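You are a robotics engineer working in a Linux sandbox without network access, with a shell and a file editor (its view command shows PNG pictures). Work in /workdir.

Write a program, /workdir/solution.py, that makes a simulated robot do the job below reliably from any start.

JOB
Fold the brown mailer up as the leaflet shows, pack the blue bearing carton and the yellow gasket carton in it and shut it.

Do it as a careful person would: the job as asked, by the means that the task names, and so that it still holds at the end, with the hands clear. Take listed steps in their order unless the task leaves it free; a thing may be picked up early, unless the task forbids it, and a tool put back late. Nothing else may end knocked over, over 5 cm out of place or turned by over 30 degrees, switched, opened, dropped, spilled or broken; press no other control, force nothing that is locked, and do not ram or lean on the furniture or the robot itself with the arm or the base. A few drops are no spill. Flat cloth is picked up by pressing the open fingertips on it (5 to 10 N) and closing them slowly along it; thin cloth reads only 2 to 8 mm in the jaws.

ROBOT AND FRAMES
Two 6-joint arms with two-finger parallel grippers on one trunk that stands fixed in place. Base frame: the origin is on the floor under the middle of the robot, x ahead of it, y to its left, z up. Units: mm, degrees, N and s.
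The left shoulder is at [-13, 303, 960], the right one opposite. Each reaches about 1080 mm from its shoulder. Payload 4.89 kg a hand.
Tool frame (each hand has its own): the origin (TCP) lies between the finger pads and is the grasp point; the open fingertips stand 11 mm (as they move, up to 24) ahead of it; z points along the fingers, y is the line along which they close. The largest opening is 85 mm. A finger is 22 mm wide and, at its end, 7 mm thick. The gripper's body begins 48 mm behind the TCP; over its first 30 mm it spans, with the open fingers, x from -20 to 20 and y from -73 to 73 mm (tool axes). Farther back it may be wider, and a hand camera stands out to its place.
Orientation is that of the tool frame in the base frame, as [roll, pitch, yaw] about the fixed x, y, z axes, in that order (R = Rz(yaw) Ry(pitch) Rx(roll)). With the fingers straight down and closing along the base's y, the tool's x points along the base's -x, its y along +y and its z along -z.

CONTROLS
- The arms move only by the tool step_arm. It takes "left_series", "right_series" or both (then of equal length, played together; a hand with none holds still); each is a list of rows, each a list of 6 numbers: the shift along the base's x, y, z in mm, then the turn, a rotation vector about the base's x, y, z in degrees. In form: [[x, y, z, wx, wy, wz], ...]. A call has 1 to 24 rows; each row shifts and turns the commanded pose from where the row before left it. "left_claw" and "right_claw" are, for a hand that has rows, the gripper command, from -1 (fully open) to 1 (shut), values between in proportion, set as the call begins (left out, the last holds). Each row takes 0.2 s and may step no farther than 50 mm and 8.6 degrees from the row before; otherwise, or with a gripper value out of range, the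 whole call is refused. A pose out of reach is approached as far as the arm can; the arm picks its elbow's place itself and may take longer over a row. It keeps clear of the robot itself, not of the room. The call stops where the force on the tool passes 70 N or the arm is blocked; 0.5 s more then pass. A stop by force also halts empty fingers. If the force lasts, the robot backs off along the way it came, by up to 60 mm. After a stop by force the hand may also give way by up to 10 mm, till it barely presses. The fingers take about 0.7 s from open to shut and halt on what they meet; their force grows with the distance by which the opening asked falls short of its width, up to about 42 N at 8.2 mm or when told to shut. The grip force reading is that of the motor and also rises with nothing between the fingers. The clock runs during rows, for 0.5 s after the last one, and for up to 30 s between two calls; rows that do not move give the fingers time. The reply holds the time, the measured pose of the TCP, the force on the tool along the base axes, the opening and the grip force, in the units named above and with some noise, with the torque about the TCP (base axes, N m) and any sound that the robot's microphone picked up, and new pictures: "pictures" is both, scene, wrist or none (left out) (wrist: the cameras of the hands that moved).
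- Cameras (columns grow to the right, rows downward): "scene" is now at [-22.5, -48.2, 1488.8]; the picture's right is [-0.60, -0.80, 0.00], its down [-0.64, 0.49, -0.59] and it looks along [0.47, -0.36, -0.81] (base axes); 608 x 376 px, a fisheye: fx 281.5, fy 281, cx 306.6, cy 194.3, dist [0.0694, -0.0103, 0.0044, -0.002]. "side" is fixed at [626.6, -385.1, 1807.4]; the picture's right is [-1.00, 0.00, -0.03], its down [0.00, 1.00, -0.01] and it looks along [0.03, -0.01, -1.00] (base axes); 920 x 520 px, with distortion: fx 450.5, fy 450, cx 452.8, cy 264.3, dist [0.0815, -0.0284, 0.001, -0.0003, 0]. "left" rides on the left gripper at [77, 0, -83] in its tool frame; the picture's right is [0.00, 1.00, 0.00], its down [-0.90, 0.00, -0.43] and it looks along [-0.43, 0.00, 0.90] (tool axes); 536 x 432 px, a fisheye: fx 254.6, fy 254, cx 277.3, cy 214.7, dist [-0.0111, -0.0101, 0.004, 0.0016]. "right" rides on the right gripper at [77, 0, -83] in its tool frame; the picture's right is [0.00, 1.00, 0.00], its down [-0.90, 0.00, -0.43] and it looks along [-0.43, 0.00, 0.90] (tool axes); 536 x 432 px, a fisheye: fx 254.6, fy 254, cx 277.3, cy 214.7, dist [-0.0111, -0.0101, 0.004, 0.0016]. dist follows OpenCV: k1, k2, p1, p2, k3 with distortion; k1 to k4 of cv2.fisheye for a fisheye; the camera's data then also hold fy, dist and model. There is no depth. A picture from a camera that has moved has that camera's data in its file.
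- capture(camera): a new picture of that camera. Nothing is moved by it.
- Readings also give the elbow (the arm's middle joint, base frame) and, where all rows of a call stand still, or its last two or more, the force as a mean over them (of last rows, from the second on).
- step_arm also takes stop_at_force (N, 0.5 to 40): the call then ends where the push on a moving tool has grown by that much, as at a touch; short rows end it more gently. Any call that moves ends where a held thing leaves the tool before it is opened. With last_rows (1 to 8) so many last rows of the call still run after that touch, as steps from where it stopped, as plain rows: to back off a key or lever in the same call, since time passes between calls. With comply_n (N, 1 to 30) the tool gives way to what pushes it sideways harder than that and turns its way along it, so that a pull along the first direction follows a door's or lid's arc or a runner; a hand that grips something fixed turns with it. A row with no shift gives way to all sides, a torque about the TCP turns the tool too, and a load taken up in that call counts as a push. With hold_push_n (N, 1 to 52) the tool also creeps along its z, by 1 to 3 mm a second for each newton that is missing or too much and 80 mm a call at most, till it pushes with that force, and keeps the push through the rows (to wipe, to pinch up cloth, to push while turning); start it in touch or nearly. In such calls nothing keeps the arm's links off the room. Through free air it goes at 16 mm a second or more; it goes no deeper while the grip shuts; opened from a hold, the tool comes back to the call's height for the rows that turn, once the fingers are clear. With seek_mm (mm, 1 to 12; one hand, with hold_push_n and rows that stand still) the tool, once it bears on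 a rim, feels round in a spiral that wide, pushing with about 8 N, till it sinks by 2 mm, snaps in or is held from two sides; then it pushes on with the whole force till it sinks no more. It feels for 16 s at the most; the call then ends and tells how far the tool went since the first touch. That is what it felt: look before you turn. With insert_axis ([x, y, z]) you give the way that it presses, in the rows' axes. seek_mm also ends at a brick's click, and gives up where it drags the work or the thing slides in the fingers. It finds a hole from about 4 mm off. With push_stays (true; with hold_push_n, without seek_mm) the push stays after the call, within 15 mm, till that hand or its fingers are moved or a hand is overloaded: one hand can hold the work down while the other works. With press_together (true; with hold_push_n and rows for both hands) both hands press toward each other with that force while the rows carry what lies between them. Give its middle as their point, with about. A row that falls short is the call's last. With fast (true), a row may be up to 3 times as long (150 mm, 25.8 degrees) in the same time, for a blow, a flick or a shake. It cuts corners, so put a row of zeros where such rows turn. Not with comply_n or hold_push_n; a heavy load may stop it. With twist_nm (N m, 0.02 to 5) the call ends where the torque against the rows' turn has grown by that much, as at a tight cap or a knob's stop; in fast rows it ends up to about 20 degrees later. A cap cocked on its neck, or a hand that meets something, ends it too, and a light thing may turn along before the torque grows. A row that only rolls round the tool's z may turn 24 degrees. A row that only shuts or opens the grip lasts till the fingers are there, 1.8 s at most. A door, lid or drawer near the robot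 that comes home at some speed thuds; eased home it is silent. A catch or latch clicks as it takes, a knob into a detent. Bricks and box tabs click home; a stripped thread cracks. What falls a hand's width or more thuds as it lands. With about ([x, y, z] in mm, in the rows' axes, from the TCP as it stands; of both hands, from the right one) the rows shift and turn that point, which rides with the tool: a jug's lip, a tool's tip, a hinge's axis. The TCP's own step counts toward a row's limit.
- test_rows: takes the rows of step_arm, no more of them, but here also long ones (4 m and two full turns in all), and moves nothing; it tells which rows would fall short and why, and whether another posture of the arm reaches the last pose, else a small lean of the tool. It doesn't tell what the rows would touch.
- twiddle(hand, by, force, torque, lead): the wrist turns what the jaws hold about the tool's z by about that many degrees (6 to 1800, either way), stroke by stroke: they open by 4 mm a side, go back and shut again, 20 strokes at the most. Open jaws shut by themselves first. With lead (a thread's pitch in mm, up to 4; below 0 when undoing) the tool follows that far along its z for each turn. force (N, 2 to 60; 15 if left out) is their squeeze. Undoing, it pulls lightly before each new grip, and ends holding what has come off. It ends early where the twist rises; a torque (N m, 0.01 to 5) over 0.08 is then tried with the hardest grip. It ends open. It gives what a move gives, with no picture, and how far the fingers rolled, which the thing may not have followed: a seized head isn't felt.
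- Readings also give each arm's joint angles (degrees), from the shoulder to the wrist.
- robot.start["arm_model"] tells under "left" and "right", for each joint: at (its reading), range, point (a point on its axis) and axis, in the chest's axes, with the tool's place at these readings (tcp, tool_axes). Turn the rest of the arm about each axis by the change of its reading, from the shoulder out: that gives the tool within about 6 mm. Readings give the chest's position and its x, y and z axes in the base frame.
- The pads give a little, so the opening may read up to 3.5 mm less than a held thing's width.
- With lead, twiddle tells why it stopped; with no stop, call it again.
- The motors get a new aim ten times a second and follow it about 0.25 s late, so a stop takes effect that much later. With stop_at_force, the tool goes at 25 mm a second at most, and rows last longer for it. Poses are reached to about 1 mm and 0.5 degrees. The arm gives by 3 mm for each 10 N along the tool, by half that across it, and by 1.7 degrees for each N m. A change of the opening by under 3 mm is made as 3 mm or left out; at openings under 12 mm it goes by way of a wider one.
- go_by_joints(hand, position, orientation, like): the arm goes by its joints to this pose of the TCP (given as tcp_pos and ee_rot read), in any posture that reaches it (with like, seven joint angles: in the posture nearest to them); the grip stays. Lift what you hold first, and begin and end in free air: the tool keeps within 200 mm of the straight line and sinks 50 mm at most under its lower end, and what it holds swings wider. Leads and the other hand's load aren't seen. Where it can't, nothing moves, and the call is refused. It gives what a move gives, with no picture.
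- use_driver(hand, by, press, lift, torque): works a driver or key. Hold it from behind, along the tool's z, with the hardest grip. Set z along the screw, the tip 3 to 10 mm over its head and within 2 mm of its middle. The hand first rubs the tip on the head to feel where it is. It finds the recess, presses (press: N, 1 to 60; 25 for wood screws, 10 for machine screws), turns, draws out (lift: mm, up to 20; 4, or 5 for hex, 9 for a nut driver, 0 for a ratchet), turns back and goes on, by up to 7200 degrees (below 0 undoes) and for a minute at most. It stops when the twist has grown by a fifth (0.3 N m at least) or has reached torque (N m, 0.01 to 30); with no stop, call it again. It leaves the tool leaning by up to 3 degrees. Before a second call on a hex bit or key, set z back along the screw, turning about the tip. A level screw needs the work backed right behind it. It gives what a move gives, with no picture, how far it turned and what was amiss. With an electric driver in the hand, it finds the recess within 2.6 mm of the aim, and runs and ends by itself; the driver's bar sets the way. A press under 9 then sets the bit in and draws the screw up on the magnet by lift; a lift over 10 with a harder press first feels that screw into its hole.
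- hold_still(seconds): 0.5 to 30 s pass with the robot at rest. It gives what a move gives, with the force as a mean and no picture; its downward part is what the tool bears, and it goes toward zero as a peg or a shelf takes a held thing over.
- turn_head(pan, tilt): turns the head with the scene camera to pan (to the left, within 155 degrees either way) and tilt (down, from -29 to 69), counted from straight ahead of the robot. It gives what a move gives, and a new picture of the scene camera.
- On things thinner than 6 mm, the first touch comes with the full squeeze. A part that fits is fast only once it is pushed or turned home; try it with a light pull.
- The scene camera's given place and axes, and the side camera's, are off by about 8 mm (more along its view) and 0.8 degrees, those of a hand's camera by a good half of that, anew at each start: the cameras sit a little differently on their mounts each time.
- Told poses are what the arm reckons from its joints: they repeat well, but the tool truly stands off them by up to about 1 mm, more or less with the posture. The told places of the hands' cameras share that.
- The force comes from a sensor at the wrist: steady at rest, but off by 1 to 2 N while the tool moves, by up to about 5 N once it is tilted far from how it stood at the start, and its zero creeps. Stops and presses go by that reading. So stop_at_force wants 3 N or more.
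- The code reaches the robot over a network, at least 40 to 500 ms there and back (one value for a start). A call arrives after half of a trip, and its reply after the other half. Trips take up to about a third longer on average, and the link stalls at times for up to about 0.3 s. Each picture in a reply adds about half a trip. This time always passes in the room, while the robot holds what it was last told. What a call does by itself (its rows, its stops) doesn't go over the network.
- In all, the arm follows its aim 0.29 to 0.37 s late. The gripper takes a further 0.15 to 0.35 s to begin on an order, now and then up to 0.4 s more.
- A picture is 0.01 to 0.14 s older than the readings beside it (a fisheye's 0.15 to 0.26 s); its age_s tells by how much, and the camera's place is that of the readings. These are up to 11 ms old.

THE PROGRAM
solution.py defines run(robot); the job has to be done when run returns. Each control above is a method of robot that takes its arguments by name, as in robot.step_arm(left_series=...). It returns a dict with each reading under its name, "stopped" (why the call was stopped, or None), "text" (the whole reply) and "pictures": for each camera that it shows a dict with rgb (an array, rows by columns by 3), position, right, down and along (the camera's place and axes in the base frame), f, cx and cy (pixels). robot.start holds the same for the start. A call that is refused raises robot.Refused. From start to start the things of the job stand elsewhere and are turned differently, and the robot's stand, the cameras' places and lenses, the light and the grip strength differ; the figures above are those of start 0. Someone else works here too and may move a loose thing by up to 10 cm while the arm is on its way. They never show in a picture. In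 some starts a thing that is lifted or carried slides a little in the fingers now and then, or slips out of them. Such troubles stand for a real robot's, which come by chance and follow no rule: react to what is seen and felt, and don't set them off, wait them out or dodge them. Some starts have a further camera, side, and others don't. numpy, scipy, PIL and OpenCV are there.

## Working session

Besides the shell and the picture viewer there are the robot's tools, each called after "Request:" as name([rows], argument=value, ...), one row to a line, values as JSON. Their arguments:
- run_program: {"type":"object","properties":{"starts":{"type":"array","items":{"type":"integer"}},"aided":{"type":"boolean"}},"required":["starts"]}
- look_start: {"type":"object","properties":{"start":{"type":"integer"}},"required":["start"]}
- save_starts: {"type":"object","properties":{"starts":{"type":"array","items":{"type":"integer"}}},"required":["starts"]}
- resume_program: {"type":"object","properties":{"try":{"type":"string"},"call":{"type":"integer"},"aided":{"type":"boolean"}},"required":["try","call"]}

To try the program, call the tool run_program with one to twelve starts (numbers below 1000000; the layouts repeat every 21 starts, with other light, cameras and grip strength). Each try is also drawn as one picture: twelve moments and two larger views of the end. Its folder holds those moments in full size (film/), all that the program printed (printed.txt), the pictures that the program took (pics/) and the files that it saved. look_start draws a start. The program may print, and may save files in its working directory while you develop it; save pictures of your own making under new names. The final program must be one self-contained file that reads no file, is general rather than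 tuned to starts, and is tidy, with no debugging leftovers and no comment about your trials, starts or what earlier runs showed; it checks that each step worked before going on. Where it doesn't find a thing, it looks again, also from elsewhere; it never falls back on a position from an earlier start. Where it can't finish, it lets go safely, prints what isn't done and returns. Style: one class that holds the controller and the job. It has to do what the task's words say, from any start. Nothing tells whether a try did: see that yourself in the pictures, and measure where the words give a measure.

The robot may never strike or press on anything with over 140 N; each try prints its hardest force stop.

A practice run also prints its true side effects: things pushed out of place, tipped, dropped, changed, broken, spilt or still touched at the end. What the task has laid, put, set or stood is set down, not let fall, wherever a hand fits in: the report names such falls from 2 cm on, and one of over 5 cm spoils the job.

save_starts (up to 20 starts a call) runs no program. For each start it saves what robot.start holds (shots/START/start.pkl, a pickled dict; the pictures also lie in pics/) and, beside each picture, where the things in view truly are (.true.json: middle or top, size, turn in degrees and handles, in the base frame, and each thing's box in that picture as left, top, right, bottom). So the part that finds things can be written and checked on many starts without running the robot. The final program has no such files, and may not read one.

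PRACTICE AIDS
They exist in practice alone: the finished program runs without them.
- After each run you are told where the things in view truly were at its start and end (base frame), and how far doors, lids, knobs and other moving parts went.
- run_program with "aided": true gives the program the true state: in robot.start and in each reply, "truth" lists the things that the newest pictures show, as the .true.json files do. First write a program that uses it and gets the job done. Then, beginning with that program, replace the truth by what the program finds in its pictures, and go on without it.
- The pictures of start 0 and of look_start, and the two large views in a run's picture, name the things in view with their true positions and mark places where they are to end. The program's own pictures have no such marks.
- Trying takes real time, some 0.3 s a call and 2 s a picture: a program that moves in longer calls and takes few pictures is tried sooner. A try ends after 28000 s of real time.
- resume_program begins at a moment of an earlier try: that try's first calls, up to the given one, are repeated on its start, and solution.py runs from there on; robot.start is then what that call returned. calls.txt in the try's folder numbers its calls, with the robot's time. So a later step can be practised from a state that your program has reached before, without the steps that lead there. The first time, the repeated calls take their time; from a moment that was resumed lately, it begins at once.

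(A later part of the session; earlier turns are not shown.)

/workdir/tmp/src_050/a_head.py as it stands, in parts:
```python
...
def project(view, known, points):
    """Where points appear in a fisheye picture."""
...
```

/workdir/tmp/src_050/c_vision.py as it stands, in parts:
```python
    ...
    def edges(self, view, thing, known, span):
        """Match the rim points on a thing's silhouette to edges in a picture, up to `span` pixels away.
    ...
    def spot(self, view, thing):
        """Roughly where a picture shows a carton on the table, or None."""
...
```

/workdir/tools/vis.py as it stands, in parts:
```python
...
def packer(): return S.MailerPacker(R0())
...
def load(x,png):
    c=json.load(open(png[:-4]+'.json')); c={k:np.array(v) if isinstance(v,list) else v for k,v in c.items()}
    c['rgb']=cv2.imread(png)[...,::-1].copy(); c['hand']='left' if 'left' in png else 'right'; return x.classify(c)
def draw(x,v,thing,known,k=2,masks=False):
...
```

Request:
run_program(starts=[2,4,5,6,7,8,9,11,12,13,15,16], aided=true)

```text
start 2: the program ran to its end; ended at 774 s after 341 calls; force stops 0; side effects: none; picture: runs/051_start2/film.png
truly, at the start (base frame, mm): brown mailer middle [855.0, -349.0, 741.0], turned 137.0 degrees; blue bearing carton middle [907.0, 42.0, 749.0], turned -173.0 degrees; brown mailer inside top [852.0, -352.0, 743.0], turned 137.0 degrees; yellow gasket carton middle [774.0, -665.0, 750.0], turned -36.0 degrees; brown mailer right lid wing middle [658.0, -404.0, 741.0], turned to 0.0 degrees (shut 90.0, open 0.0); brown mailer right back ear middle [712.0, -333.0, 741.0], turned to 0.0 degrees (shut 90.0, open 0.0); brown mailer tuck flap middle [678.0, -536.0, 741.0], turned to -0.0 degrees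 (shut 90.0, open 0.0); brown mailer lid middle [735.0, -476.0, 741.0], turned to -0.0 degrees (shut 90.0, open 0.0)
truly, at the end (base frame, mm): brown mailer middle [734.0, -125.0, 741.0], turned -90.0 degrees; blue bearing carton middle [729.0, -165.0, 752.0], turned 180.0 degrees; brown mailer inside top [738.0, -125.0, 743.0], turned -90.0 degrees; yellow gasket carton middle [732.0, -103.0, 753.0], turned 2.0 degrees; brown mailer right wall top middle [735.0, -215.0, 805.0], turned to 87.1 degrees (shut 90.0, open 0.0); brown mailer right front ear middle [703.0, -215.0, 772.0], turned to 89.5 degrees (shut 90.0, open 0.0); brown mailer right outer wall middle [735.0, -218.0, 773.0], turned to 89.6 degrees (shut 90.0, open 0.0); brown mailer right inner wall middle [734.0, -211.0, 774.0], turned to 92.3 degrees (shut 90.0, open 0.0); brown mailer right lid wing middle [736.0, -207.0, 779.0], turned to 90.3 degrees (shut 90.0, open 0.0)
truly, parts that move: brown mailer right lid wing turns from 90 (shut) to 0 (open) degrees: 0 at the start, 0 to 166.4 on the way, 90.3 at the end; brown mailer right back ear turns from 90 (shut) to 0 (open) degrees: 0 at the start, -78.3 to 160.8 on the way, 89.5 at the end; brown mailer tuck flap turns from 90 (shut) to 0 (open) degrees: -0 at the start, -3.7 to 113.5 on the way, 88.2 at the end; brown mailer lid turns from 90 (shut) to 0 (open) degrees: -0 at the start, -23.7 to 91.4 on the way, 91.4 at the end; brown mailer right inner wall turns from 90 (shut) to 0 (open) degrees: 0 at the start, 0 to 110.9 on the way, 92.3 at the end; brown mailer right front ear turns from 90 (shut) to 0 (open) degrees: -0 at the start, -0 to 172 on the way, 89.5 at the end; brown mailer left lid wing turns from 90 (shut) to 0 (open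) degrees: 0 at the start, 0 to 172 on the way, 103.2 at the end; brown mailer back wall turns from 90 (shut) to 0 (open) degrees: -0 at the start, -0 to 162.3 on the way, 91 at the end
The mailer is folded, packed and shut.

start 4: the program ran to its end; ended at 732 s after 312 calls; force stops 0; side effects: none; picture: runs/051_start4/film.png
truly, at the start (base frame, mm): brown mailer middle [789.0, -264.0, 741.0], turned -86.0 degrees; blue bearing carton middle [809.0, 65.0, 749.0], turned 123.0 degrees; brown mailer inside top [793.0, -263.0, 743.0], turned -86.0 degrees; yellow gasket carton middle [760.0, -614.0, 750.0], turned 70.0 degrees; brown mailer left inner wall middle [777.0, -70.0, 741.0], turned to 0.0 degrees (shut 90.0, open 0.0); brown mailer left front ear middle [695.0, -154.0, 741.0], turned to -0.0 degrees (shut 90.0, open 0.0); brown mailer left wall top middle [779.0, -104.0, 741.0], turned to 0.0 degrees (shut 90.0, open 0.0); brown mailer left outer wall middle [781.0, -139.0, 741.0], turned to -0.0 degrees (shut 90.0, open 0.0); brown mailer right front ear middle [710.0, -384.0, 741.0], turned to -0.0 degrees (shut 90.0, open 0.0); brown mailer front wall middle [701.0, -269.0, 741.0], turned to 0.0 degrees (shut 90.0, open 0.0); brown mailer left back ear middle [868.0, -143.0, 741.0], turned to 0.0 degrees (shut 90.0, open 0.0); brown mailer right inner wall middle [801.0, -457.0, 741.0], turned to 0.0 degrees (shut 90.0, open 0.0); brown mailer right wall top middle [799.0, -423.0, 741.0], turned to 0.0 degrees (shut 90.0, open 0.0); brown mailer right outer wall middle [797.0, -388.0, 741.0], turned to -0.0 degrees (shut 90.0, open 0.0)
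truly, at the end (base frame, mm): brown mailer middle [735.0, -129.0, 741.0], turned -90.0 degrees; blue bearing carton middle [730.0, -170.0, 752.0], turned 180.0 degrees; brown mailer inside top [739.0, -129.0, 743.0], turned -90.0 degrees; yellow gasket carton middle [722.0, -108.0, 753.0], turned 1.0 degrees; brown mailer right wall top middle [736.0, -220.0, 805.0], turned to 88.9 degrees (shut 90.0, open 0.0); brown mailer right front ear middle [704.0, -220.0, 772.0], turned to 89.5 degrees (shut 90.0, open 0.0); brown mailer right outer wall middle [736.0, -223.0, 773.0], turned to 89.6 degrees (shut 90.0, open 0.0); brown mailer right inner wall middle [736.0, -216.0, 774.0], turned to 90.5 degrees (shut 90.0, open 0.0); brown mailer right lid wing middle [737.0, -211.0, 779.0], turned to 91.9 degrees (shut 90.0, open 0.0); brown mailer right back ear middle [767.0, -219.0, 771.0], turned to 89.5 degrees (shut 90.0, open 0.0)
truly, parts that move: brown mailer left inner wall turns from 90 (shut) to 0 (open) degrees: 0 at the start, 0 to 104.1 on the way, 92.2 at the end; brown mailer left front ear turns from 90 (shut) to 0 (open) degrees: -0 at the start, -0 to 169.3 on the way, 89.5 at the end; brown mailer left wall top turns from 90 (shut) to 0 (open) degrees: 0 at the start, 0 to 99.2 on the way, 87.1 at the end; brown mailer left outer wall turns from 90 (shut) to 0 (open) degrees: -0 at the start, -0 to 90.5 on the way, 89.6 at the end; brown mailer right front ear turns from 90 (shut) to 0 (open) degrees: -0 at the start, -0 to 171.7 on the way, 89.5 at the end; brown mailer front wall turns from 90 (shut) to 0 (open) degrees: 0 at the start, 0 to 99.2 on the way, 89.3 at the end; brown mailer left back ear turns from 90 (shut) to 0 (open) degrees: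 0 at the start, -76.9 to 158.8 on the way, 89.5 at the end; brown mailer right inner wall turns from 90 (shut) to 0 (open) degrees: 0 at the start, 0 to 109.7 on the way, 90.5 at the end
The mailer is folded, packed and shut.

start 5: the program ran to its end; ended at 750 s after 347 calls; force stops 0; side effects: none; picture: runs/051_start5/film.png
truly, at the start (base frame, mm): brown mailer middle [816.0, -298.0, 741.0], turned 32.0 degrees; blue bearing carton middle [686.0, 21.0, 749.0], turned -173.0 degrees; brown mailer inside top [814.0, -295.0, 743.0], turned 32.0 degrees; yellow gasket carton middle [863.0, -637.0, 750.0], turned 169.0 degrees; brown mailer tuck flap middle [680.0, -80.0, 741.0], turned to -0.0 degrees (shut 90.0, open 0.0); brown mailer left lid wing middle [634.0, -206.0, 741.0], turned to 0.0 degrees (shut 90.0, open 0.0); brown mailer lid middle [724.0, -150.0, 741.0], turned to -0.0 degrees (shut 90.0, open 0.0); brown mailer left inner wall middle [651.0, -401.0, 741.0], turned to 0.0 degrees (shut 90.0, open 0.0); brown mailer left wall top middle [680.0, -383.0, 741.0], turned to 0.0 degrees (shut 90.0, open 0.0); brown mailer right lid wing middle [813.0, -94.0, 741.0], turned to 0.0 degrees (shut 90.0, open 0.0); brown mailer left outer wall middle [710.0, -364.0, 741.0], turned to -0.0 degrees (shut 90.0, open 0.0); brown mailer left front ear middle [764.0, -432.0, 741.0], turned to -0.0 degrees (shut 90.0, open 0.0); brown mailer left back ear middle [673.0, -285.0, 741.0], turned to 0.0 degrees (shut 90.0, open 0.0); brown mailer back wall middle [769.0, -223.0, 741.0], turned to -0.0 degrees (shut 90.0, open 0.0); brown mailer right back ear middle [868.0, -164.0, 741.0], turned to 0.0 degrees (shut 90.0, open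 0.0)
truly, at the end (base frame, mm): brown mailer middle [683.0, -134.0, 741.0], turned -89.0 degrees; blue bearing carton middle [681.0, -179.0, 752.0], turned 180.0 degrees; brown mailer inside top [687.0, -134.0, 743.0], turned -89.0 degrees; yellow gasket carton middle [682.0, -111.0, 753.0], turned -180.0 degrees; brown mailer right wall top middle [685.0, -224.0, 805.0], turned to 87.7 degrees (shut 90.0, open 0.0); brown mailer right front ear middle [653.0, -224.0, 772.0], turned to 89.5 degrees (shut 90.0, open 0.0); brown mailer right outer wall middle [685.0, -227.0, 773.0], turned to 89.6 degrees (shut 90.0, open 0.0); brown mailer right inner wall middle [685.0, -220.0, 774.0], turned to 91.6 degrees (shut 90.0, open 0.0); brown mailer right lid wing middle [686.0, -216.0, 779.0], turned to 90.1 degrees (shut 90.0, open 0.0); brown mailer right back ear middle [716.0, -224.0, 771.0], turned to 89.5 degrees (shut 90.0, open 0.0)
truly, parts that move: brown mailer tuck flap turns from 90 (shut) to 0 (open) degrees: -0 at the start, -3.7 to 114.5 on the way, 88.2 at the end; brown mailer left lid wing turns from 90 (shut) to 0 (open) degrees: 0 at the start, 0 to 172 on the way, 103.2 at the end; brown mailer lid turns from 90 (shut) to 0 (open) degrees: -0 at the start, -23 to 91.4 on the way, 91.3 at the end; brown mailer left inner wall turns from 90 (shut) to 0 (open) degrees: 0 at the start, 0 to 110.8 on the way, 91.8 at the end; brown mailer left wall top turns from 90 (shut) to 0 (open) degrees: 0 at the start, 0 to 99 on the way, 87.5 at the end; brown mailer right lid wing turns from 90 (shut) to 0 (open) degrees: 0 at the start, 0 to 169 on the way, 90.1 at the end; brown mailer left outer wall turns from 90 (shut) to 0 (open) degrees: -0 at the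 start, -0 to 90.5 on the way, 89.6 at the end; brown mailer left front ear turns from 90 (shut) to 0 (open) degrees: -0 at the start, -0 to 171.1 on the way, 89.5 at the end
The mailer is folded, packed and shut.

start 6: the program ran to its end; ended at 768 s after 346 calls; force stops 0; side effects: none; picture: runs/051_start6/film.png
truly, at the start (base frame, mm): brown mailer middle [832.0, -298.0, 741.0], turned -165.0 degrees; blue bearing carton middle [830.0, 0.0, 749.0], turned -102.0 degrees; brown mailer inside top [833.0, -302.0, 743.0], turned -165.0 degrees; yellow gasket carton middle [682.0, -467.0, 750.0], turned 108.0 degrees; brown mailer right inner wall middle [645.0, -350.0, 741.0], turned to 0.0 degrees (shut 90.0, open 0.0); brown mailer right wall top middle [678.0, -341.0, 741.0], turned to 0.0 degrees (shut 90.0, open 0.0); brown mailer right outer wall middle [712.0, -331.0, 741.0], turned to -0.0 degrees (shut 90.0, open 0.0); brown mailer right back ear middle [744.0, -412.0, 741.0], turned to 0.0 degrees (shut 90.0, open 0.0); brown mailer right lid wing middle [777.0, -495.0, 741.0], turned to 0.0 degrees (shut 90.0, open 0.0); brown mailer right front ear middle [698.0, -245.0, 741.0], turned to -0.0 degrees (shut 90.0, open 0.0)
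truly, at the end (base frame, mm): brown mailer middle [685.0, -125.0, 741.0], turned -90.0 degrees; blue bearing carton middle [682.0, -166.0, 752.0], turned -91.0 degrees; brown mailer inside top [689.0, -125.0, 743.0], turned -90.0 degrees; yellow gasket carton middle [687.0, -105.0, 753.0], turned 180.0 degrees; brown mailer right wall top middle [684.0, -215.0, 805.0], turned to 87.2 degrees (shut 90.0, open 0.0); brown mailer right front ear middle [653.0, -215.0, 772.0], turned to 89.5 degrees (shut 90.0, open 0.0); brown mailer right outer wall middle [684.0, -219.0, 773.0], turned to 89.6 degrees (shut 90.0, open 0.0); brown mailer right inner wall middle [684.0, -212.0, 774.0], turned to 92.1 degrees (shut 90.0, open 0.0); brown mailer right lid wing middle [685.0, -206.0, 779.0], turned to 92.9 degrees (shut 90.0, open 0.0)
truly, parts that move: brown mailer right inner wall turns from 90 (shut) to 0 (open) degrees: 0 at the start, 0 to 110.8 on the way, 92.1 at the end; brown mailer right wall top turns from 90 (shut) to 0 (open) degrees: 0 at the start, 0 to 98.7 on the way, 87.2 at the end; brown mailer right outer wall turns from 90 (shut) to 0 (open) degrees: -0 at the start, -0 to 90.5 on the way, 89.6 at the end; brown mailer right back ear turns from 90 (shut) to 0 (open) degrees: 0 at the start, -76.7 to 160.2 on the way, 89.5 at the end; brown mailer right lid wing turns from 90 (shut) to 0 (open) degrees: 0 at the start, 0 to 167.2 on the way, 92.9 at the end; brown mailer right front ear turns from 90 (shut) to 0 (open) degrees: -0 at the start, -0 to 170.1 on the way, 89.5 at the end; brown mailer front wall turns from 90 (shut) to 0 (open) degrees: 0 at the start, 0 to 99.2 on the way, 89.3 at the end; brown mailer lid turns from 90 (shut) to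 0 (open) degrees: -0 at the start, -22.9 to 91.4 on the way, 91.4 at the end
The mailer is folded, packed and shut.

start 7: the program ran to its end; ended at 714 s after 338 calls; force stops 0; side effects: none; picture: runs/051_start7/film.png
truly, at the start (base frame, mm): brown mailer middle [762.0, -360.0, 741.0], turned -48.0 degrees; blue bearing carton middle [753.0, -29.0, 749.0], turned -46.0 degrees; brown mailer inside top [765.0, -357.0, 743.0], turned -48.0 degrees; yellow gasket carton middle [775.0, -723.0, 750.0], turned -64.0 degrees; brown mailer left front ear middle [621.0, -333.0, 741.0], turned to -0.0 degrees (shut 90.0, open 0.0); brown mailer front wall middle [698.0, -419.0, 741.0], turned to 0.0 degrees (shut 90.0, open 0.0); brown mailer left outer wall middle [678.0, -267.0, 741.0], turned to -0.0 degrees (shut 90.0, open 0.0); brown mailer right front ear middle [776.0, -503.0, 741.0], turned to -0.0 degrees (shut 90.0, open 0.0)
truly, at the end (base frame, mm): brown mailer middle [682.0, -147.0, 741.0], turned -89.0 degrees; blue bearing carton middle [679.0, -188.0, 752.0], turned 0.0 degrees; brown mailer inside top [686.0, -147.0, 743.0], turned -89.0 degrees; yellow gasket carton middle [679.0, -125.0, 753.0], turned 2.0 degrees; brown mailer right wall top middle [684.0, -238.0, 805.0], turned to 87.6 degrees (shut 90.0, open 0.0); brown mailer right front ear middle [652.0, -238.0, 772.0], turned to 89.5 degrees (shut 90.0, open 0.0); brown mailer right outer wall middle [684.0, -241.0, 773.0], turned to 89.6 degrees (shut 90.0, open 0.0); brown mailer right inner wall middle [684.0, -234.0, 774.0], turned to 91.8 degrees (shut 90.0, open 0.0); brown mailer right lid wing middle [684.0, -229.0, 779.0], turned to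 90.0 degrees (shut 90.0, open 0.0); brown mailer right back ear middle [714.0, -237.0, 771.0], turned to 89.5 degrees (shut 90.0, open 0.0)
truly, parts that move: brown mailer left front ear turns from 90 (shut) to 0 (open) degrees: -0 at the start, -0 to 169.7 on the way, 89.5 at the end; brown mailer front wall turns from 90 (shut) to 0 (open) degrees: 0 at the start, 0 to 99.8 on the way, 89.2 at the end; brown mailer left outer wall turns from 90 (shut) to 0 (open) degrees: -0 at the start, -0 to 90.5 on the way, 89.6 at the end; brown mailer right front ear turns from 90 (shut) to 0 (open) degrees: -0 at the start, -0 to 171.1 on the way, 89.5 at the end; brown mailer left lid wing turns from 90 (shut) to 0 (open) degrees: 0 at the start, 0 to 172 on the way, 103.2 at the end; brown mailer left back ear turns from 90 (shut) to 0 (open) degrees: 0 at the start, -76.9 to 163.5 on the way, 89.5 at the end; brown mailer right outer wall turns from 90 (shut) to 0 (open) degrees: -0 at the start, -0 to 90.5 on the way, 89.6 at the end; brown mailer right wall top turns from 90 (shut) to 0 (open) degrees: 0 at the start, 0 to 98.9 on the way, 87.6 at the end
The mailer is folded, packed and shut.

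start 8: the program ran to its end; ended at 699 s after 331 calls; force stops 0; side effects: none; picture: runs/051_start8/film.png
truly, at the start (base frame, mm): brown mailer middle [751.0, -303.0, 741.0], turned -106.0 degrees; blue bearing carton middle [672.0, 2.0, 749.0], turned 16.0 degrees; brown mailer inside top [755.0, -304.0, 743.0], turned -106.0 degrees; yellow gasket carton middle [783.0, -611.0, 750.0], turned 66.0 degrees; brown mailer left front ear middle [699.0, -168.0, 741.0], turned to -0.0 degrees (shut 90.0, open 0.0); brown mailer left inner wall middle [804.0, -116.0, 741.0], turned to 0.0 degrees (shut 90.0, open 0.0); brown mailer left wall top middle [795.0, -149.0, 741.0], turned to 0.0 degrees (shut 90.0, open 0.0); brown mailer right inner wall middle [697.0, -489.0, 741.0], turned to 0.0 degrees (shut 90.0, open 0.0); brown mailer left outer wall middle [785.0, -183.0, 741.0], turned to -0.0 degrees (shut 90.0, open 0.0); brown mailer front wall middle [666.0, -278.0, 741.0], turned to 0.0 degrees (shut 90.0, open 0.0); brown mailer right wall top middle [706.0, -456.0, 741.0], turned to 0.0 degrees (shut 90.0, open 0.0); brown mailer right front ear middle [636.0, -389.0, 741.0], turned to -0.0 degrees (shut 90.0, open 0.0); brown mailer right outer wall middle [716.0, -423.0, 741.0], turned to -0.0 degrees (shut 90.0, open 0.0)
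truly, at the end (base frame, mm): brown mailer middle [683.0, -132.0, 741.0], turned -89.0 degrees; blue bearing carton middle [682.0, -178.0, 752.0], turned 90.0 degrees; brown mailer inside top [687.0, -132.0, 743.0], turned -89.0 degrees; yellow gasket carton middle [681.0, -110.0, 753.0], turned 1.0 degrees; brown mailer right wall top middle [685.0, -222.0, 805.0], turned to 87.4 degrees (shut 90.0, open 0.0); brown mailer right front ear middle [653.0, -223.0, 772.0], turned to 89.5 degrees (shut 90.0, open 0.0); brown mailer right outer wall middle [685.0, -226.0, 773.0], turned to 89.6 degrees (shut 90.0, open 0.0); brown mailer right inner wall middle [685.0, -219.0, 774.0], turned to 91.9 degrees (shut 90.0, open 0.0); brown mailer right lid wing middle [685.0, -214.0, 779.0], turned to 90.7 degrees (shut 90.0, open 0.0); brown mailer right back ear middle [715.0, -222.0, 771.0], turned to 89.5 degrees (shut 90.0, open 0.0)
truly, parts that move: brown mailer left front ear turns from 90 (shut) to 0 (open) degrees: -0 at the start, -0 to 172 on the way, 89.5 at the end; brown mailer left inner wall turns from 90 (shut) to 0 (open) degrees: 0 at the start, 0 to 110.3 on the way, 92 at the end; brown mailer left wall top turns from 90 (shut) to 0 (open) degrees: 0 at the start, 0 to 99 on the way, 87.3 at the end; brown mailer right inner wall turns from 90 (shut) to 0 (open) degrees: 0 at the start, 0 to 110.9 on the way, 91.9 at the end; brown mailer left outer wall turns from 90 (shut) to 0 (open) degrees: -0 at the start, -0 to 90.5 on the way, 89.6 at the end; brown mailer front wall turns from 90 (shut) to 0 (open) degrees: 0 at the start, 0 to 99.7 on the way, 89.3 at the end; brown mailer right wall top turns from 90 (shut) to 0 (open) degrees: 0 at the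 start, 0 to 98.9 on the way, 87.4 at the end; brown mailer right front ear turns from 90 (shut) to 0 (open) degrees: -0 at the start, -0 to 170.5 on the way, 89.5 at the end
The mailer is folded, packed and shut.

start 9: the program ran to its end; ended at 699 s after 319 calls; force stops 0; side effects: none; picture: runs/051_start9/film.png
truly, at the start (base frame, mm): brown mailer middle [716.0, -250.0, 741.0], turned -119.0 degrees; blue bearing carton middle [879.0, 42.0, 749.0], turned -95.0 degrees; brown mailer inside top [720.0, -252.0, 743.0], turned -119.0 degrees; yellow gasket carton middle [730.0, -572.0, 750.0], turned -115.0 degrees; brown mailer left front ear middle [696.0, -107.0, 741.0], turned to -0.0 degrees (shut 90.0, open 0.0); brown mailer left inner wall middle [810.0, -80.0, 741.0], turned to 0.0 degrees (shut 90.0, open 0.0); brown mailer front wall middle [639.0, -207.0, 741.0], turned to 0.0 degrees (shut 90.0, open 0.0); brown mailer left wall top middle [793.0, -110.0, 741.0], turned to 0.0 degrees (shut 90.0, open 0.0); brown mailer left outer wall middle [777.0, -140.0, 741.0], turned to -0.0 degrees (shut 90.0, open 0.0)
truly, at the end (base frame, mm): brown mailer middle [683.0, -125.0, 741.0], turned -90.0 degrees; blue bearing carton middle [680.0, -166.0, 752.0], turned -91.0 degrees; brown mailer inside top [687.0, -125.0, 743.0], turned -90.0 degrees; yellow gasket carton middle [685.0, -104.0, 753.0], turned -180.0 degrees; brown mailer right wall top middle [684.0, -215.0, 805.0], turned to 88.6 degrees (shut 90.0, open 0.0); brown mailer right front ear middle [652.0, -215.0, 772.0], turned to 89.5 degrees (shut 90.0, open 0.0); brown mailer right outer wall middle [684.0, -218.0, 773.0], turned to 89.6 degrees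 (shut 90.0, open 0.0); brown mailer right inner wall middle [684.0, -211.0, 774.0], turned to 90.7 degrees (shut 90.0, open 0.0); brown mailer right lid wing middle [685.0, -206.0, 779.0], turned to 92.2 degrees (shut 90.0, open 0.0)
truly, parts that move: brown mailer left front ear turns from 90 (shut) to 0 (open) degrees: -0 at the start, -0 to 169.7 on the way, 89.5 at the end; brown mailer left inner wall turns from 90 (shut) to 0 (open) degrees: 0 at the start, 0 to 110.4 on the way, 91.7 at the end; brown mailer front wall turns from 90 (shut) to 0 (open) degrees: 0 at the start, 0 to 99.5 on the way, 89.3 at the end; brown mailer left wall top turns from 90 (shut) to 0 (open) degrees: 0 at the start, 0 to 99 on the way, 87.7 at the end; brown mailer left outer wall turns from 90 (shut) to 0 (open) degrees: -0 at the start, -0 to 90.5 on the way, 89.6 at the end; brown mailer left back ear turns from 90 (shut) to 0 (open) degrees: 0 at the start, -76.4 to 162.2 on the way, 89.6 at the end; brown mailer right back ear turns from 90 (shut) to 0 (open) degrees: 0 at the start, -76.4 to 160.1 on the way, 89.5 at the end; brown mailer right lid wing turns from 90 (shut) to 0 (open) degrees: 0 at the start, 0 to 167.3 on the way, 92.2 at the end
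The mailer is folded, packed and shut.

start 11: the program ran to its end; ended at 762 s after 321 calls; force stops 0; side effects: none; picture: runs/051_start11/film.png
truly, at the start (base frame, mm): brown mailer middle [706.0, -251.0, 741.0], turned -102.0 degrees; blue bearing carton middle [880.0, 47.0, 749.0], turned 112.0 degrees; brown mailer inside top [710.0, -252.0, 743.0], turned -102.0 degrees; yellow gasket carton middle [812.0, -524.0, 750.0], turned 160.0 degrees; brown mailer right inner wall middle [667.0, -441.0, 741.0], turned to 0.0 degrees (shut 90.0, open 0.0); brown mailer right wall top middle [674.0, -408.0, 741.0], turned to 0.0 degrees (shut 90.0, open 0.0); brown mailer right front ear middle [598.0, -346.0, 741.0], turned to -0.0 degrees (shut 90.0, open 0.0); brown mailer right outer wall middle [681.0, -373.0, 741.0], turned to -0.0 degrees (shut 90.0, open 0.0); brown mailer right back ear middle [768.0, -381.0, 741.0], turned to 0.0 degrees (shut 90.0, open 0.0); brown mailer front wall middle [620.0, -233.0, 741.0], turned to 0.0 degrees (shut 90.0, open 0.0); brown mailer right lid wing middle [856.0, -390.0, 741.0], turned to 0.0 degrees (shut 90.0, open 0.0); brown mailer back wall middle [793.0, -269.0, 741.0], turned to -0.0 degrees (shut 90.0, open 0.0)
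truly, at the end (base frame, mm): brown mailer middle [683.0, -128.0, 741.0], turned -90.0 degrees; blue bearing carton middle [680.0, -168.0, 752.0], turned 179.0 degrees; brown mailer inside top [687.0, -128.0, 743.0], turned -90.0 degrees; yellow gasket carton middle [683.0, -106.0, 753.0], turned -179.0 degrees; brown mailer right wall top middle [683.0, -218.0, 805.0], turned to 88.4 degrees (shut 90.0, open 0.0); brown mailer right front ear middle [651.0, -218.0, 772.0], turned to 89.5 degrees (shut 90.0, open 0.0); brown mailer right outer wall middle [683.0, -222.0, 773.0], turned to 89.6 degrees (shut 90.0, open 0.0); brown mailer right inner wall middle [683.0, -215.0, 774.0], turned to 91.0 degrees (shut 90.0, open 0.0); brown mailer right lid wing middle [684.0, -209.0, 779.0], turned to 92.8 degrees (shut 90.0, open 0.0); brown mailer right back ear middle [714.0, -218.0, 771.0], turned to 89.5 degrees (shut 90.0, open 0.0)
truly, parts that move: brown mailer right inner wall turns from 90 (shut) to 0 (open) degrees: 0 at the start, 0 to 99.9 on the way, 91 at the end; brown mailer right wall top turns from 90 (shut) to 0 (open) degrees: 0 at the start, 0 to 98.9 on the way, 88.4 at the end; brown mailer right front ear turns from 90 (shut) to 0 (open) degrees: -0 at the start, -0 to 169.5 on the way, 89.5 at the end; brown mailer right outer wall turns from 90 (shut) to 0 (open) degrees: -0 at the start, -0 to 90.5 on the way, 89.6 at the end; brown mailer right back ear turns from 90 (shut) to 0 (open) degrees: 0 at the start, -77.6 to 160.9 on the way, 89.5 at the end; brown mailer front wall turns from 90 (shut) to 0 (open) degrees: 0 at the start, 0 to 99.6 on the way, 89.4 at the end; brown mailer right lid wing turns from 90 (shut) to 0 (open) degrees: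 0 at the start, 0 to 167.5 on the way, 92.8 at the end; brown mailer back wall turns from 90 (shut) to 0 (open) degrees: -0 at the start, -0.1 to 162.1 on the way, 91 at the end
The mailer is folded, packed and shut.

start 12: the program ran to its end; ended at 723 s after 350 calls; force stops 0; side effects: none; picture: runs/051_start12/film.png
truly, at the start (base frame, mm): brown mailer middle [810.0, -276.0, 741.0], turned -106.0 degrees; blue bearing carton middle [739.0, 45.0, 749.0], turned -114.0 degrees; brown mailer inside top [814.0, -277.0, 743.0], turned -106.0 degrees; yellow gasket carton middle [867.0, -584.0, 750.0], turned -5.0 degrees; brown mailer left front ear middle [757.0, -142.0, 741.0], turned to -0.0 degrees (shut 90.0, open 0.0); brown mailer left inner wall middle [862.0, -89.0, 741.0], turned to 0.0 degrees (shut 90.0, open 0.0); brown mailer left wall top middle [853.0, -122.0, 741.0], turned to 0.0 degrees (shut 90.0, open 0.0); brown mailer front wall middle [725.0, -253.0, 741.0], turned to 0.0 degrees (shut 90.0, open 0.0)
truly, at the end (base frame, mm): brown mailer middle [735.0, -131.0, 741.0], turned -89.0 degrees; blue bearing carton middle [730.0, -177.0, 752.0], turned -90.0 degrees; brown mailer inside top [739.0, -131.0, 743.0], turned -89.0 degrees; yellow gasket carton middle [732.0, -109.0, 753.0], turned 1.0 degrees; brown mailer right wall top middle [736.0, -221.0, 805.0], turned to 87.7 degrees (shut 90.0, open 0.0); brown mailer right front ear middle [704.0, -221.0, 772.0], turned to 89.5 degrees (shut 90.0, open 0.0); brown mailer right outer wall middle [736.0, -224.0, 773.0], turned to 89.6 degrees (shut 90.0, open 0.0); brown mailer right inner wall middle [735.0, -217.0, 774.0], turned to 91.6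 degrees (shut 90.0, open 0.0); brown mailer right lid wing middle [736.0, -213.0, 779.0], turned to 89.5 degrees (shut 90.0, open 0.0); brown mailer right back ear middle [766.0, -221.0, 771.0], turned to 89.5 degrees (shut 90.0, open 0.0)
truly, parts that move: brown mailer left front ear turns from 90 (shut) to 0 (open) degrees: -0 at the start, -0 to 170.7 on the way, 89.5 at the end; brown mailer left inner wall turns from 90 (shut) to 0 (open) degrees: 0 at the start, 0 to 108.9 on the way, 92.1 at the end; brown mailer left wall top turns from 90 (shut) to 0 (open) degrees: 0 at the start, 0 to 99.1 on the way, 87.3 at the end; brown mailer front wall turns from 90 (shut) to 0 (open) degrees: 0 at the start, 0 to 99 on the way, 89.3 at the end; brown mailer left outer wall turns from 90 (shut) to 0 (open) degrees: -0 at the start, -0 to 90.5 on the way, 89.6 at the end; brown mailer right inner wall turns from 90 (shut) to 0 (open) degrees: 0 at the start, 0 to 110.1 on the way, 91.6 at the end; brown mailer right wall top turns from 90 (shut) to 0 (open) degrees: 0 at the start, 0 to 99.1 on the way, 87.7 at the end; brown mailer right outer wall turns from 90 (shut) to 0 (open) degrees: -0 at the start, -0 to 90.5 on the way, 89.6 at the end
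The mailer is folded, packed and shut.

start 13: the program ran to its end; ended at 729 s after 332 calls; force stops 0; side effects: none; picture: runs/051_start13/film.png
truly, at the start (base frame, mm): brown mailer middle [813.0, -320.0, 741.0], turned -3.0 degrees; blue bearing carton middle [961.0, 36.0, 749.0], turned 179.0 degrees; brown mailer inside top [813.0, -316.0, 743.0], turned -3.0 degrees; yellow gasket carton middle [698.0, -520.0, 750.0], turned -169.0 degrees; brown mailer left inner wall middle [619.0, -311.0, 741.0], turned to 0.0 degrees (shut 90.0, open 0.0); brown mailer left front ear middle [694.0, -401.0, 741.0], turned to -0.0 degrees (shut 90.0, open 0.0); brown mailer left wall top middle [653.0, -312.0, 741.0], turned to -0.0 degrees (shut 90.0, open 0.0); brown mailer left lid wing middle [717.0, -140.0, 741.0], turned to 0.0 degrees (shut 90.0, open 0.0); brown mailer left outer wall middle [688.0, -314.0, 741.0], turned to -0.0 degrees (shut 90.0, open 0.0); brown mailer tuck flap middle [826.0, -63.0, 741.0], turned to -0.0 degrees (shut 90.0, open 0.0); brown mailer lid middle [822.0, -146.0, 741.0], turned to -0.0 degrees (shut 90.0, open 0.0); brown mailer left back ear middle [703.0, -228.0, 741.0], turned to 0.0 degrees (shut 90.0, open 0.0); brown mailer front wall middle [809.0, -408.0, 741.0], turned to 0.0 degrees (shut 90.0, open 0.0); brown mailer back wall middle [817.0, -232.0, 741.0], turned to -0.0 degrees (shut 90.0, open 0.0); brown mailer right lid wing middle [927.0, -151.0, 741.0], turned to 0.0 degrees (shut 90.0, open 0.0)
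truly, at the end (base frame, mm): brown mailer middle [685.0, -127.0, 741.0], turned -90.0 degrees; blue bearing carton middle [683.0, -167.0, 752.0], turned -180.0 degrees; brown mailer inside top [689.0, -127.0, 743.0], turned -90.0 degrees; yellow gasket carton middle [683.0, -106.0, 753.0], turned -179.0 degrees; brown mailer right wall top middle [686.0, -218.0, 805.0], turned to 88.4 degrees (shut 90.0, open 0.0); brown mailer right front ear middle [654.0, -218.0, 772.0], turned to 89.5 degrees (shut 90.0, open 0.0); brown mailer right outer wall middle [686.0, -221.0, 773.0], turned to 89.6 degrees (shut 90.0, open 0.0); brown mailer right inner wall middle [686.0, -214.0, 774.0], turned to 91.0 degrees (shut 90.0, open 0.0); brown mailer right lid wing middle [687.0, -210.0, 779.0], turned to 89.3 degrees (shut 90.0, open 0.0)
truly, parts that move: brown mailer left inner wall turns from 90 (shut) to 0 (open) degrees: 0 at the start, 0 to 106.3 on the way, 90.4 at the end; brown mailer left front ear turns from 90 (shut) to 0 (open) degrees: -0 at the start, -0 to 170.2 on the way, 89.5 at the end; brown mailer left wall top turns from 90 (shut) to 0 (open) degrees: -0 at the start, -0 to 99 on the way, 88.9 at the end; brown mailer left lid wing turns from 90 (shut) to 0 (open) degrees: 0 at the start, 0 to 172 on the way, 103.2 at the end; brown mailer left outer wall turns from 90 (shut) to 0 (open) degrees: -0 at the start, -0 to 90.5 on the way, 89.6 at the end; brown mailer tuck flap turns from 90 (shut) to 0 (open) degrees: -0 at the start, -3.6 to 114.7 on the way, 88.2 at the end; brown mailer lid turns from 90 (shut) to 0 (open) degrees: -0 at the start, -23.1 to 91.4 on the way, 91.4 at the end; brown mailer left back ear turns from 90 (shut) to 0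 (open) degrees: 0 at the start, -77 to 163.5 on the way, 89.6 at the end
The mailer is folded, packed and shut.

start 15: the program ran to its end; ended at 711 s after 332 calls; force stops 0; side effects: none; picture: runs/051_start15/film.png
truly, at the start (base frame, mm): brown mailer middle [830.0, -303.0, 741.0], turned -20.0 degrees; blue bearing carton middle [796.0, 122.0, 749.0], turned -136.0 degrees; brown mailer inside top [831.0, -299.0, 743.0], turned -20.0 degrees; yellow gasket carton middle [770.0, -663.0, 750.0], turned -112.0 degrees; brown mailer left inner wall middle [648.0, -236.0, 741.0], turned to 0.0 degrees (shut 90.0, open 0.0); brown mailer left front ear middle [692.0, -345.0, 741.0], turned to -0.0 degrees (shut 90.0, open 0.0); brown mailer left lid wing middle [792.0, -103.0, 741.0], turned to 0.0 degrees (shut 90.0, open 0.0); brown mailer left back ear middle [752.0, -182.0, 741.0], turned to 0.0 degrees (shut 90.0, open 0.0); brown mailer left wall top middle [680.0, -248.0, 741.0], turned to 0.0 degrees (shut 90.0, open 0.0); brown mailer left outer wall middle [713.0, -260.0, 741.0], turned to -0.0 degrees (shut 90.0, open 0.0); brown mailer front wall middle [800.0, -385.0, 741.0], turned to 0.0 degrees (shut 90.0, open 0.0)
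truly, at the end (base frame, mm): brown mailer middle [682.0, -126.0, 741.0], turned -89.0 degrees; blue bearing carton middle [681.0, -167.0, 752.0], turned -90.0 degrees; brown mailer inside top [686.0, -126.0, 743.0], turned -89.0 degrees; yellow gasket carton middle [681.0, -105.0, 753.0], turned 180.0 degrees; brown mailer right wall top middle [683.0, -216.0, 805.0], turned to 88.3 degrees (shut 90.0, open 0.0); brown mailer right front ear middle [652.0, -216.0, 772.0], turned to 89.5 degrees (shut 90.0, open 0.0); brown mailer right outer wall middle [683.0, -219.0, 773.0], turned to 89.6 degrees (shut 90.0, open 0.0); brown mailer right inner wall middle [683.0, -212.0, 774.0], turned to 91.1 degrees (shut 90.0, open 0.0); brown mailer right lid wing middle [684.0, -207.0, 779.0], turned to 91.4 degrees (shut 90.0, open 0.0)
truly, parts that move: brown mailer left inner wall turns from 90 (shut) to 0 (open) degrees: 0 at the start, 0 to 99.9 on the way, 91.5 at the end; brown mailer left front ear turns from 90 (shut) to 0 (open) degrees: -0 at the start, -0 to 168.9 on the way, 89.5 at the end; brown mailer left lid wing turns from 90 (shut) to 0 (open) degrees: 0 at the start, 0 to 172 on the way, 103.2 at the end; brown mailer left back ear turns from 90 (shut) to 0 (open) degrees: 0 at the start, -77.1 to 161 on the way, 89.5 at the end; brown mailer left wall top turns from 90 (shut) to 0 (open) degrees: 0 at the start, 0 to 99 on the way, 87.8 at the end; brown mailer left outer wall turns from 90 (shut) to 0 (open) degrees: -0 at the start, -0 to 90.5 on the way, 89.6 at the end; brown mailer front wall turns from 90 (shut) to 0 (open) degrees: 0 at the start, 0 to 99.6 on the way, 89.4 at the end; brown mailer tuck flap turns from 90 (shut) to 0 (open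) degrees: -0 at the start, -3.8 to 117.7 on the way, 88.2 at the end
The mailer is folded, packed and shut.

start 16: the program ran to its end; ended at 656 s after 323 calls; force stops 0; side effects: none; picture: runs/051_start16/film.png
truly, at the start (base frame, mm): brown mailer middle [807.0, -353.0, 741.0], turned -107.0 degrees; blue bearing carton middle [777.0, 7.0, 749.0], turned 70.0 degrees; brown mailer inside top [811.0, -354.0, 743.0], turned -107.0 degrees; yellow gasket carton middle [915.0, -623.0, 750.0], turned 18.0 degrees; brown mailer left front ear middle [758.0, -218.0, 741.0], turned to -0.0 degrees (shut 90.0, open 0.0); brown mailer left inner wall middle [863.0, -167.0, 741.0], turned to 0.0 degrees (shut 90.0, open 0.0); brown mailer left wall top middle [853.0, -200.0, 741.0], turned to 0.0 degrees (shut 90.0, open 0.0); brown mailer right front ear middle [691.0, -438.0, 741.0], turned to -0.0 degrees (shut 90.0, open 0.0); brown mailer right inner wall middle [750.0, -539.0, 741.0], turned to 0.0 degrees (shut 90.0, open 0.0); brown mailer left outer wall middle [843.0, -233.0, 741.0], turned to -0.0 degrees (shut 90.0, open 0.0); brown mailer right wall top middle [760.0, -506.0, 741.0], turned to 0.0 degrees (shut 90.0, open 0.0); brown mailer right outer wall middle [771.0, -473.0, 741.0], turned to -0.0 degrees (shut 90.0, open 0.0); brown mailer front wall middle [723.0, -327.0, 741.0], turned to 0.0 degrees (shut 90.0, open 0.0)
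truly, at the end (base frame, mm): brown mailer middle [732.0, -127.0, 741.0], turned -90.0 degrees; blue bearing carton middle [726.0, -167.0, 752.0], turned 89.0 degrees; brown mailer inside top [736.0, -127.0, 743.0], turned -90.0 degrees; yellow gasket carton middle [729.0, -105.0, 753.0], turned 1.0 degrees; brown mailer right wall top middle [733.0, -217.0, 805.0], turned to 86.8 degrees (shut 90.0, open 0.0); brown mailer right front ear middle [701.0, -217.0, 772.0], turned to 89.5 degrees (shut 90.0, open 0.0); brown mailer right outer wall middle [733.0, -220.0, 773.0], turned to 89.6 degrees (shut 90.0, open 0.0); brown mailer right inner wall middle [733.0, -213.0, 774.0], turned to 92.5 degrees (shut 90.0, open 0.0); brown mailer right lid wing middle [734.0, -207.0, 779.0], turned to 93.2 degrees (shut 90.0, open 0.0); brown mailer right back ear middle [764.0, -217.0, 771.0], turned to 89.5 degrees (shut 90.0, open 0.0)
truly, parts that move: brown mailer left front ear turns from 90 (shut) to 0 (open) degrees: -0 at the start, -0 to 169.1 on the way, 89.5 at the end; brown mailer left inner wall turns from 90 (shut) to 0 (open) degrees: 0 at the start, 0 to 109.3 on the way, 92.6 at the end; brown mailer left wall top turns from 90 (shut) to 0 (open) degrees: 0 at the start, 0 to 99 on the way, 86.7 at the end; brown mailer right front ear turns from 90 (shut) to 0 (open) degrees: -0 at the start, -0 to 171.1 on the way, 89.5 at the end; brown mailer right inner wall turns from 90 (shut) to 0 (open) degrees: 0 at the start, 0 to 109.3 on the way, 92.5 at the end; brown mailer left outer wall turns from 90 (shut) to 0 (open) degrees: -0 at the start, -0 to 90.5 on the way, 89.6 at the end; brown mailer right wall top turns from 90 (shut) to 0 (open) degrees: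 0 at the start, 0 to 98.8 on the way, 86.8 at the end; brown mailer right outer wall turns from 90 (shut) to 0 (open) degrees: -0 at the start, -0 to 90.5 on the way, 89.6 at the end
The mailer is folded, packed and shut.
```

```bash
cd /workdir; cp -r src tmp/src_051; python3 tools/sum.py 051
```

```text
== 2 edge 644.0 bw85 e96 roll95/65 e96 roll94/66 tops87/85 lid66 tf111 w90 end l91 tf88 drags 3 picks 3 seats 2 OK
== 4 edge 642.0 bw86 e96 roll98/62 e95 roll98/61 tops89/87 lid67 tf108 w92 end l91 tf88 drags 1 picks 3 seats 1 OK
    c248   slid 18.5
== 5 edge 592.5 bw86 e96 roll97/62 e96 roll98/62 tops88/88 lid66 tf112 w90 end l91 tf88 drags 4 picks 3 seats 1 OK
== 6 edge 593.0 bw86 e95 roll92/69 e96 roll95/65 tops87/87 lid66 tf111 w93 end l91 tf88 drags 3 picks 4 seats 1 OK
== 7 edge 594.0 bw87 e96 roll92/69 e98 roll95/66 tops88/87 lid67 tf113 w90 end l91 tf88 drags 2 picks 4 seats 2 OK
    c257 #28 pick yellow 0.42 None
== 8 edge 594.1 bw85 e95 roll98/62 e97 roll96/64 tops87/87 lid66 tf112 w90 end l91 tf88 drags 2 picks 3 seats 0 OK
    c246 #25 inspect blue 0.74 (685 -165 89) err 4.0 -0.7 -0.4
== 9 edge 592.5 bw86 e95 roll98/61 e97 roll98/61 tops89/88 lid66 tf112 w92 end l91 tf88 drags 2 picks 3 seats 2 OK
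== 11 edge 593.5 bw88 e96 roll98/62 e94 roll98/61 tops88/86 lid65 tf110 w93 end l91 tf88 drags 2 picks 3 seats 2 OK
== 12 edge 646.0 bw88 e95 roll98/62 e97 roll98/62 tops88/87 lid66 tf113 w90 end l91 tf88 drags 2 picks 4 seats 1 OK
    c253 #27 inspect l 0.98 (735 -130 -91) err -1.1 0.4 1.2 moved -0.4 -1.5 0.1 l=-11/-10 t=-2/-1
    c266   STOP stow right stopped in row 8 (right hand): the held thing left the tool; the comma
    c266   KEY stow heard thud
    c271 #30 inspect r 0.98 (735 -130 -91) err -0.2 0.0 1.2 moved 0.9 -0.4 0.0 l=-11/-10 t=-2/-1
    c277 #33 pick yellow 1.00 (720 -301 -1) err 1.4 0.4 1.2
    c292 #35 inspect r 0.99 (735 -130 -91) err -0.3 0.0 1.2 moved -0.5 -0.7 0.2 l=-11/-10 t=0/-1
    c295 #36 retake_front r 0.99 (735 -130 -91) err 0.3 -0.2 1.2 moved 0.6 -0.2 -0.0 l=-11/-10 t=-0/-1 lw=0/0 rw=-1/0
== 13 edge 593.5 bw85 e94 roll93/68 e98 roll94/67 tops88/89 lid66 tf110 w90 end l91 tf88 drags 3 picks 3 seats 1 OK
== 15 edge 592.5 bw87 e95 roll97/63 e96 roll89/74 tops88/88 lid66 tf113 w92 end l91 tf88 drags 3 picks 3 seats 1 OK
== 16 edge 643.0 bw86 e94 roll98/61 e96 roll93/69 tops87/87 lid66 tf112 w93 end l91 tf88 drags 2 picks 3 seats 2 OK
```

```bash
cd /workdir; export PYTHONPATH=tools:$PYTHONPATH; cat > tools/shot.py <<'E'
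import glob
def shot(run,n):
    F=sorted(f for f in glob.glob(f'/workdir/runs/{run}/pics/*.png') if ('left' in f or 'right' in f) and '/000' not in f)
    return F[n-1]
def primed(x,run):
    import pickle,vis
    f=open(f'/workdir/runs/{run}/states.pkl','rb'); S=[]
    while 1:
        try: S.append(pickle.load(f))
        except EOFError: break
    x.__dict__.update(S[-1][2]); return x
E
python3 -c "
import json; print({k:v[0] for k,v in json.load(open('tmp/edges.json')).items() if int(k)<21})"
grep -h "yellow" runs/05[01]_start*/log.txt | awk '$3!="inspect"{print $5}' | sort | tr '\n' ' '; echo; grep -h " blue" runs/05[01]_start*/log.txt | grep '#' | awk '{print $5}' | sort | head -12| tr '\n' ' '
cat > tmp/v3.py <<'E'
from vis import *; from shot import *
ims=[]
for run,n in(('050_start0',26),('051_start7',28),('051_start12',31)):
    x=primed(packer(),run); v=load(x,shot(run,n)); p=x.spot(v,'yellow'); u=S.project(v,x.mounts,np.array([*p,750.])).astype(int)
    a=draw(x,v,'yellow',None,1,True); b=v['rgb'][...,::-1]; c=lambda im:cv2.resize(im[max(0,u[1]-90):u[1]+90,max(0,u[0]-90):u[0]+90],(300,300))
    ims.append(np.vstack([c(a),c(b)]))
    L=np.log(cv2.GaussianBlur(v['rgb'].astype(np.float32),(0,0),.7)+4); w=L[u[1]-25:u[1]+25,u[0]-25:u[0]+25].reshape(-1,3); t=np.c_[w[:,0]-w[:,1],w[:,2]-w[:,1]]-x.green[v['hand']]; t=t[t[:,1]<-.25]
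    print(run,np.percentile(t,[5,50,95],axis=0).T.round(2).tolist())
cv2.imwrite('tmp/v.png',np.hstack(ims))
E
python3 tmp/v3.py
```

```text
{'0': 588, '1': 628, '2': 628, '3': 588, '4': 632, '5': 588, '6': 580, '7': 576, '8': 584, '9': 576, '10': 584, '11': 592, '12': 616, '13': 588, '14': 680, '15': 588, '16': 632, '17': 592, '18': 588, '19': 564, '20': 584}
0.42 0.49 0.59 0.71 0.79 0.80 0.82 0.83 0.87 0.92 0.95 0.96 0.97 0.97 0.98 0.99 1.00 1.00 1.00 1.00 1.00 1.00 1.00 1.00 1.00 1.00 1.00 1.00 1.00 1.00 1.00 1.00 1.00 1.00 1.00 1.00 1.00 1.00 1.00 1.00 1.00 1.00 1.00 1.00 1.00 edge edge edge edge edge edge edge edge edge edge edge edge edge edge edge edge 
0.73 0.74 0.75 0.75 0.77 0.77 0.77 0.78 0.78 0.80 0.80 0.80 050_start0 [[0.02, 0.11, 0.28], [-0.93, -0.7, -0.33]]
051_start7 [[0.21, 0.28, 0.31], [-1.15, -0.92, -0.34]]Traceback (most recent call last):
  File "/workdir/tmp/v3.py", line 8, in <module>
    print(run,np.percentile(t,[5,50,95],axis=0).T.round(2).tolist())
              ~~~~~~~~~~~~~^^^^^^^^^^^^^^^^^^^^
    return _quantile_unchecked(
        a, q, axis, out, overwrite_input, method, keepdims, weights)
    return _ureduce(a,
                    func=_quantile_ureduce_func,
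    ...<5 lines>...
                    overwrite_input=overwrite_input,
                    method=method)
    r = func(a, **kwargs)
    result = _quantile(arr,
                       quantiles=q,
    ...<2 lines>...
                       out=out,
                       weights=wgt)
    slices_having_nans = np.isnan(arr[-1, ...])
                                  ~~~^^^^^^^^^
IndexError: index -1 is out of bounds for axis 0 with size 0
```

View /workdir/tmp/v.png

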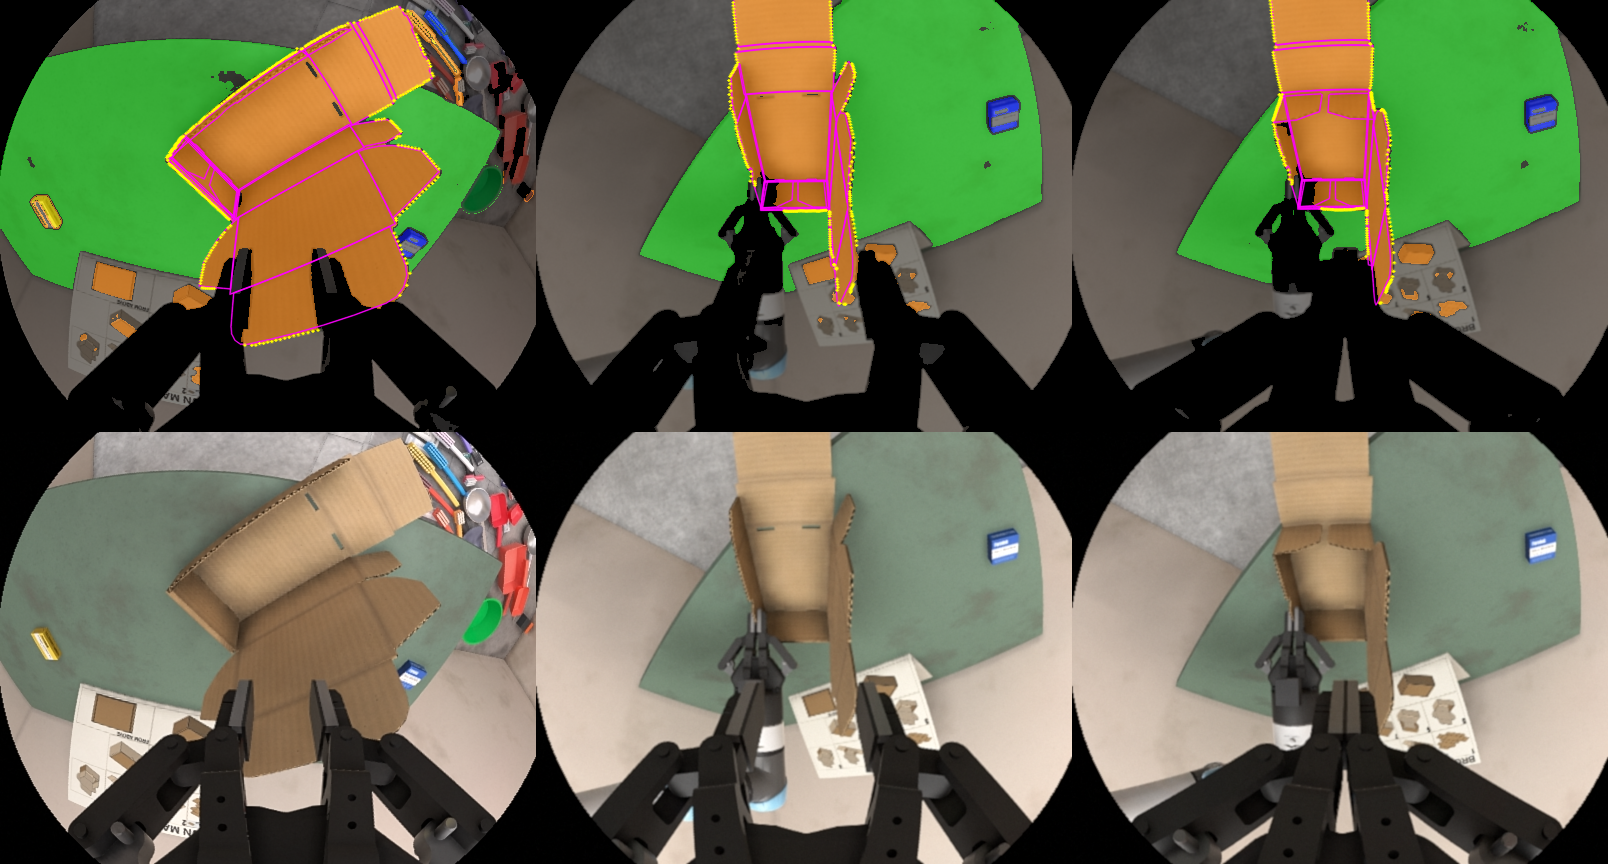

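```bash
cd /workdir; export PYTHONPATH=tools:$PYTHONPATH; sed -i "s/,('051_start12',31)/,('051_start7',27),('051_start8',25)/; s/p=x.spot(v,'yellow')/T='blue' if n==25 else 'yellow'; p=x.spot(v,T)/; /print(run/d" tmp/v3.py; python3 tmp/v3.py; grep -n "yellow" runs/051_start7/log.txt | cut -c1-100
```

```text
1:c8 survey top 742.7 edge 596 [-980.  208.] (762 -360 -48) err 5.0 2.6 -0.4 {'blue': array([753.2, 
46:c255 #27 find_carton yellow 1.00 (775 -723 -64) err 0.7 0.2 -0.0
47:c257 #28 pick yellow 0.42 None
48:c264 #31 find_carton yellow 1.00 (744 -650 -64) err 1.1 -0.1 0.3
49:c266 #32 pick yellow 1.00 (744 -650 -64) err 1.4 -0.2 0.2
53:c281 #34 inspect yellow 0.96 (686 -125 1) err 2.4 0.1 0.9
```

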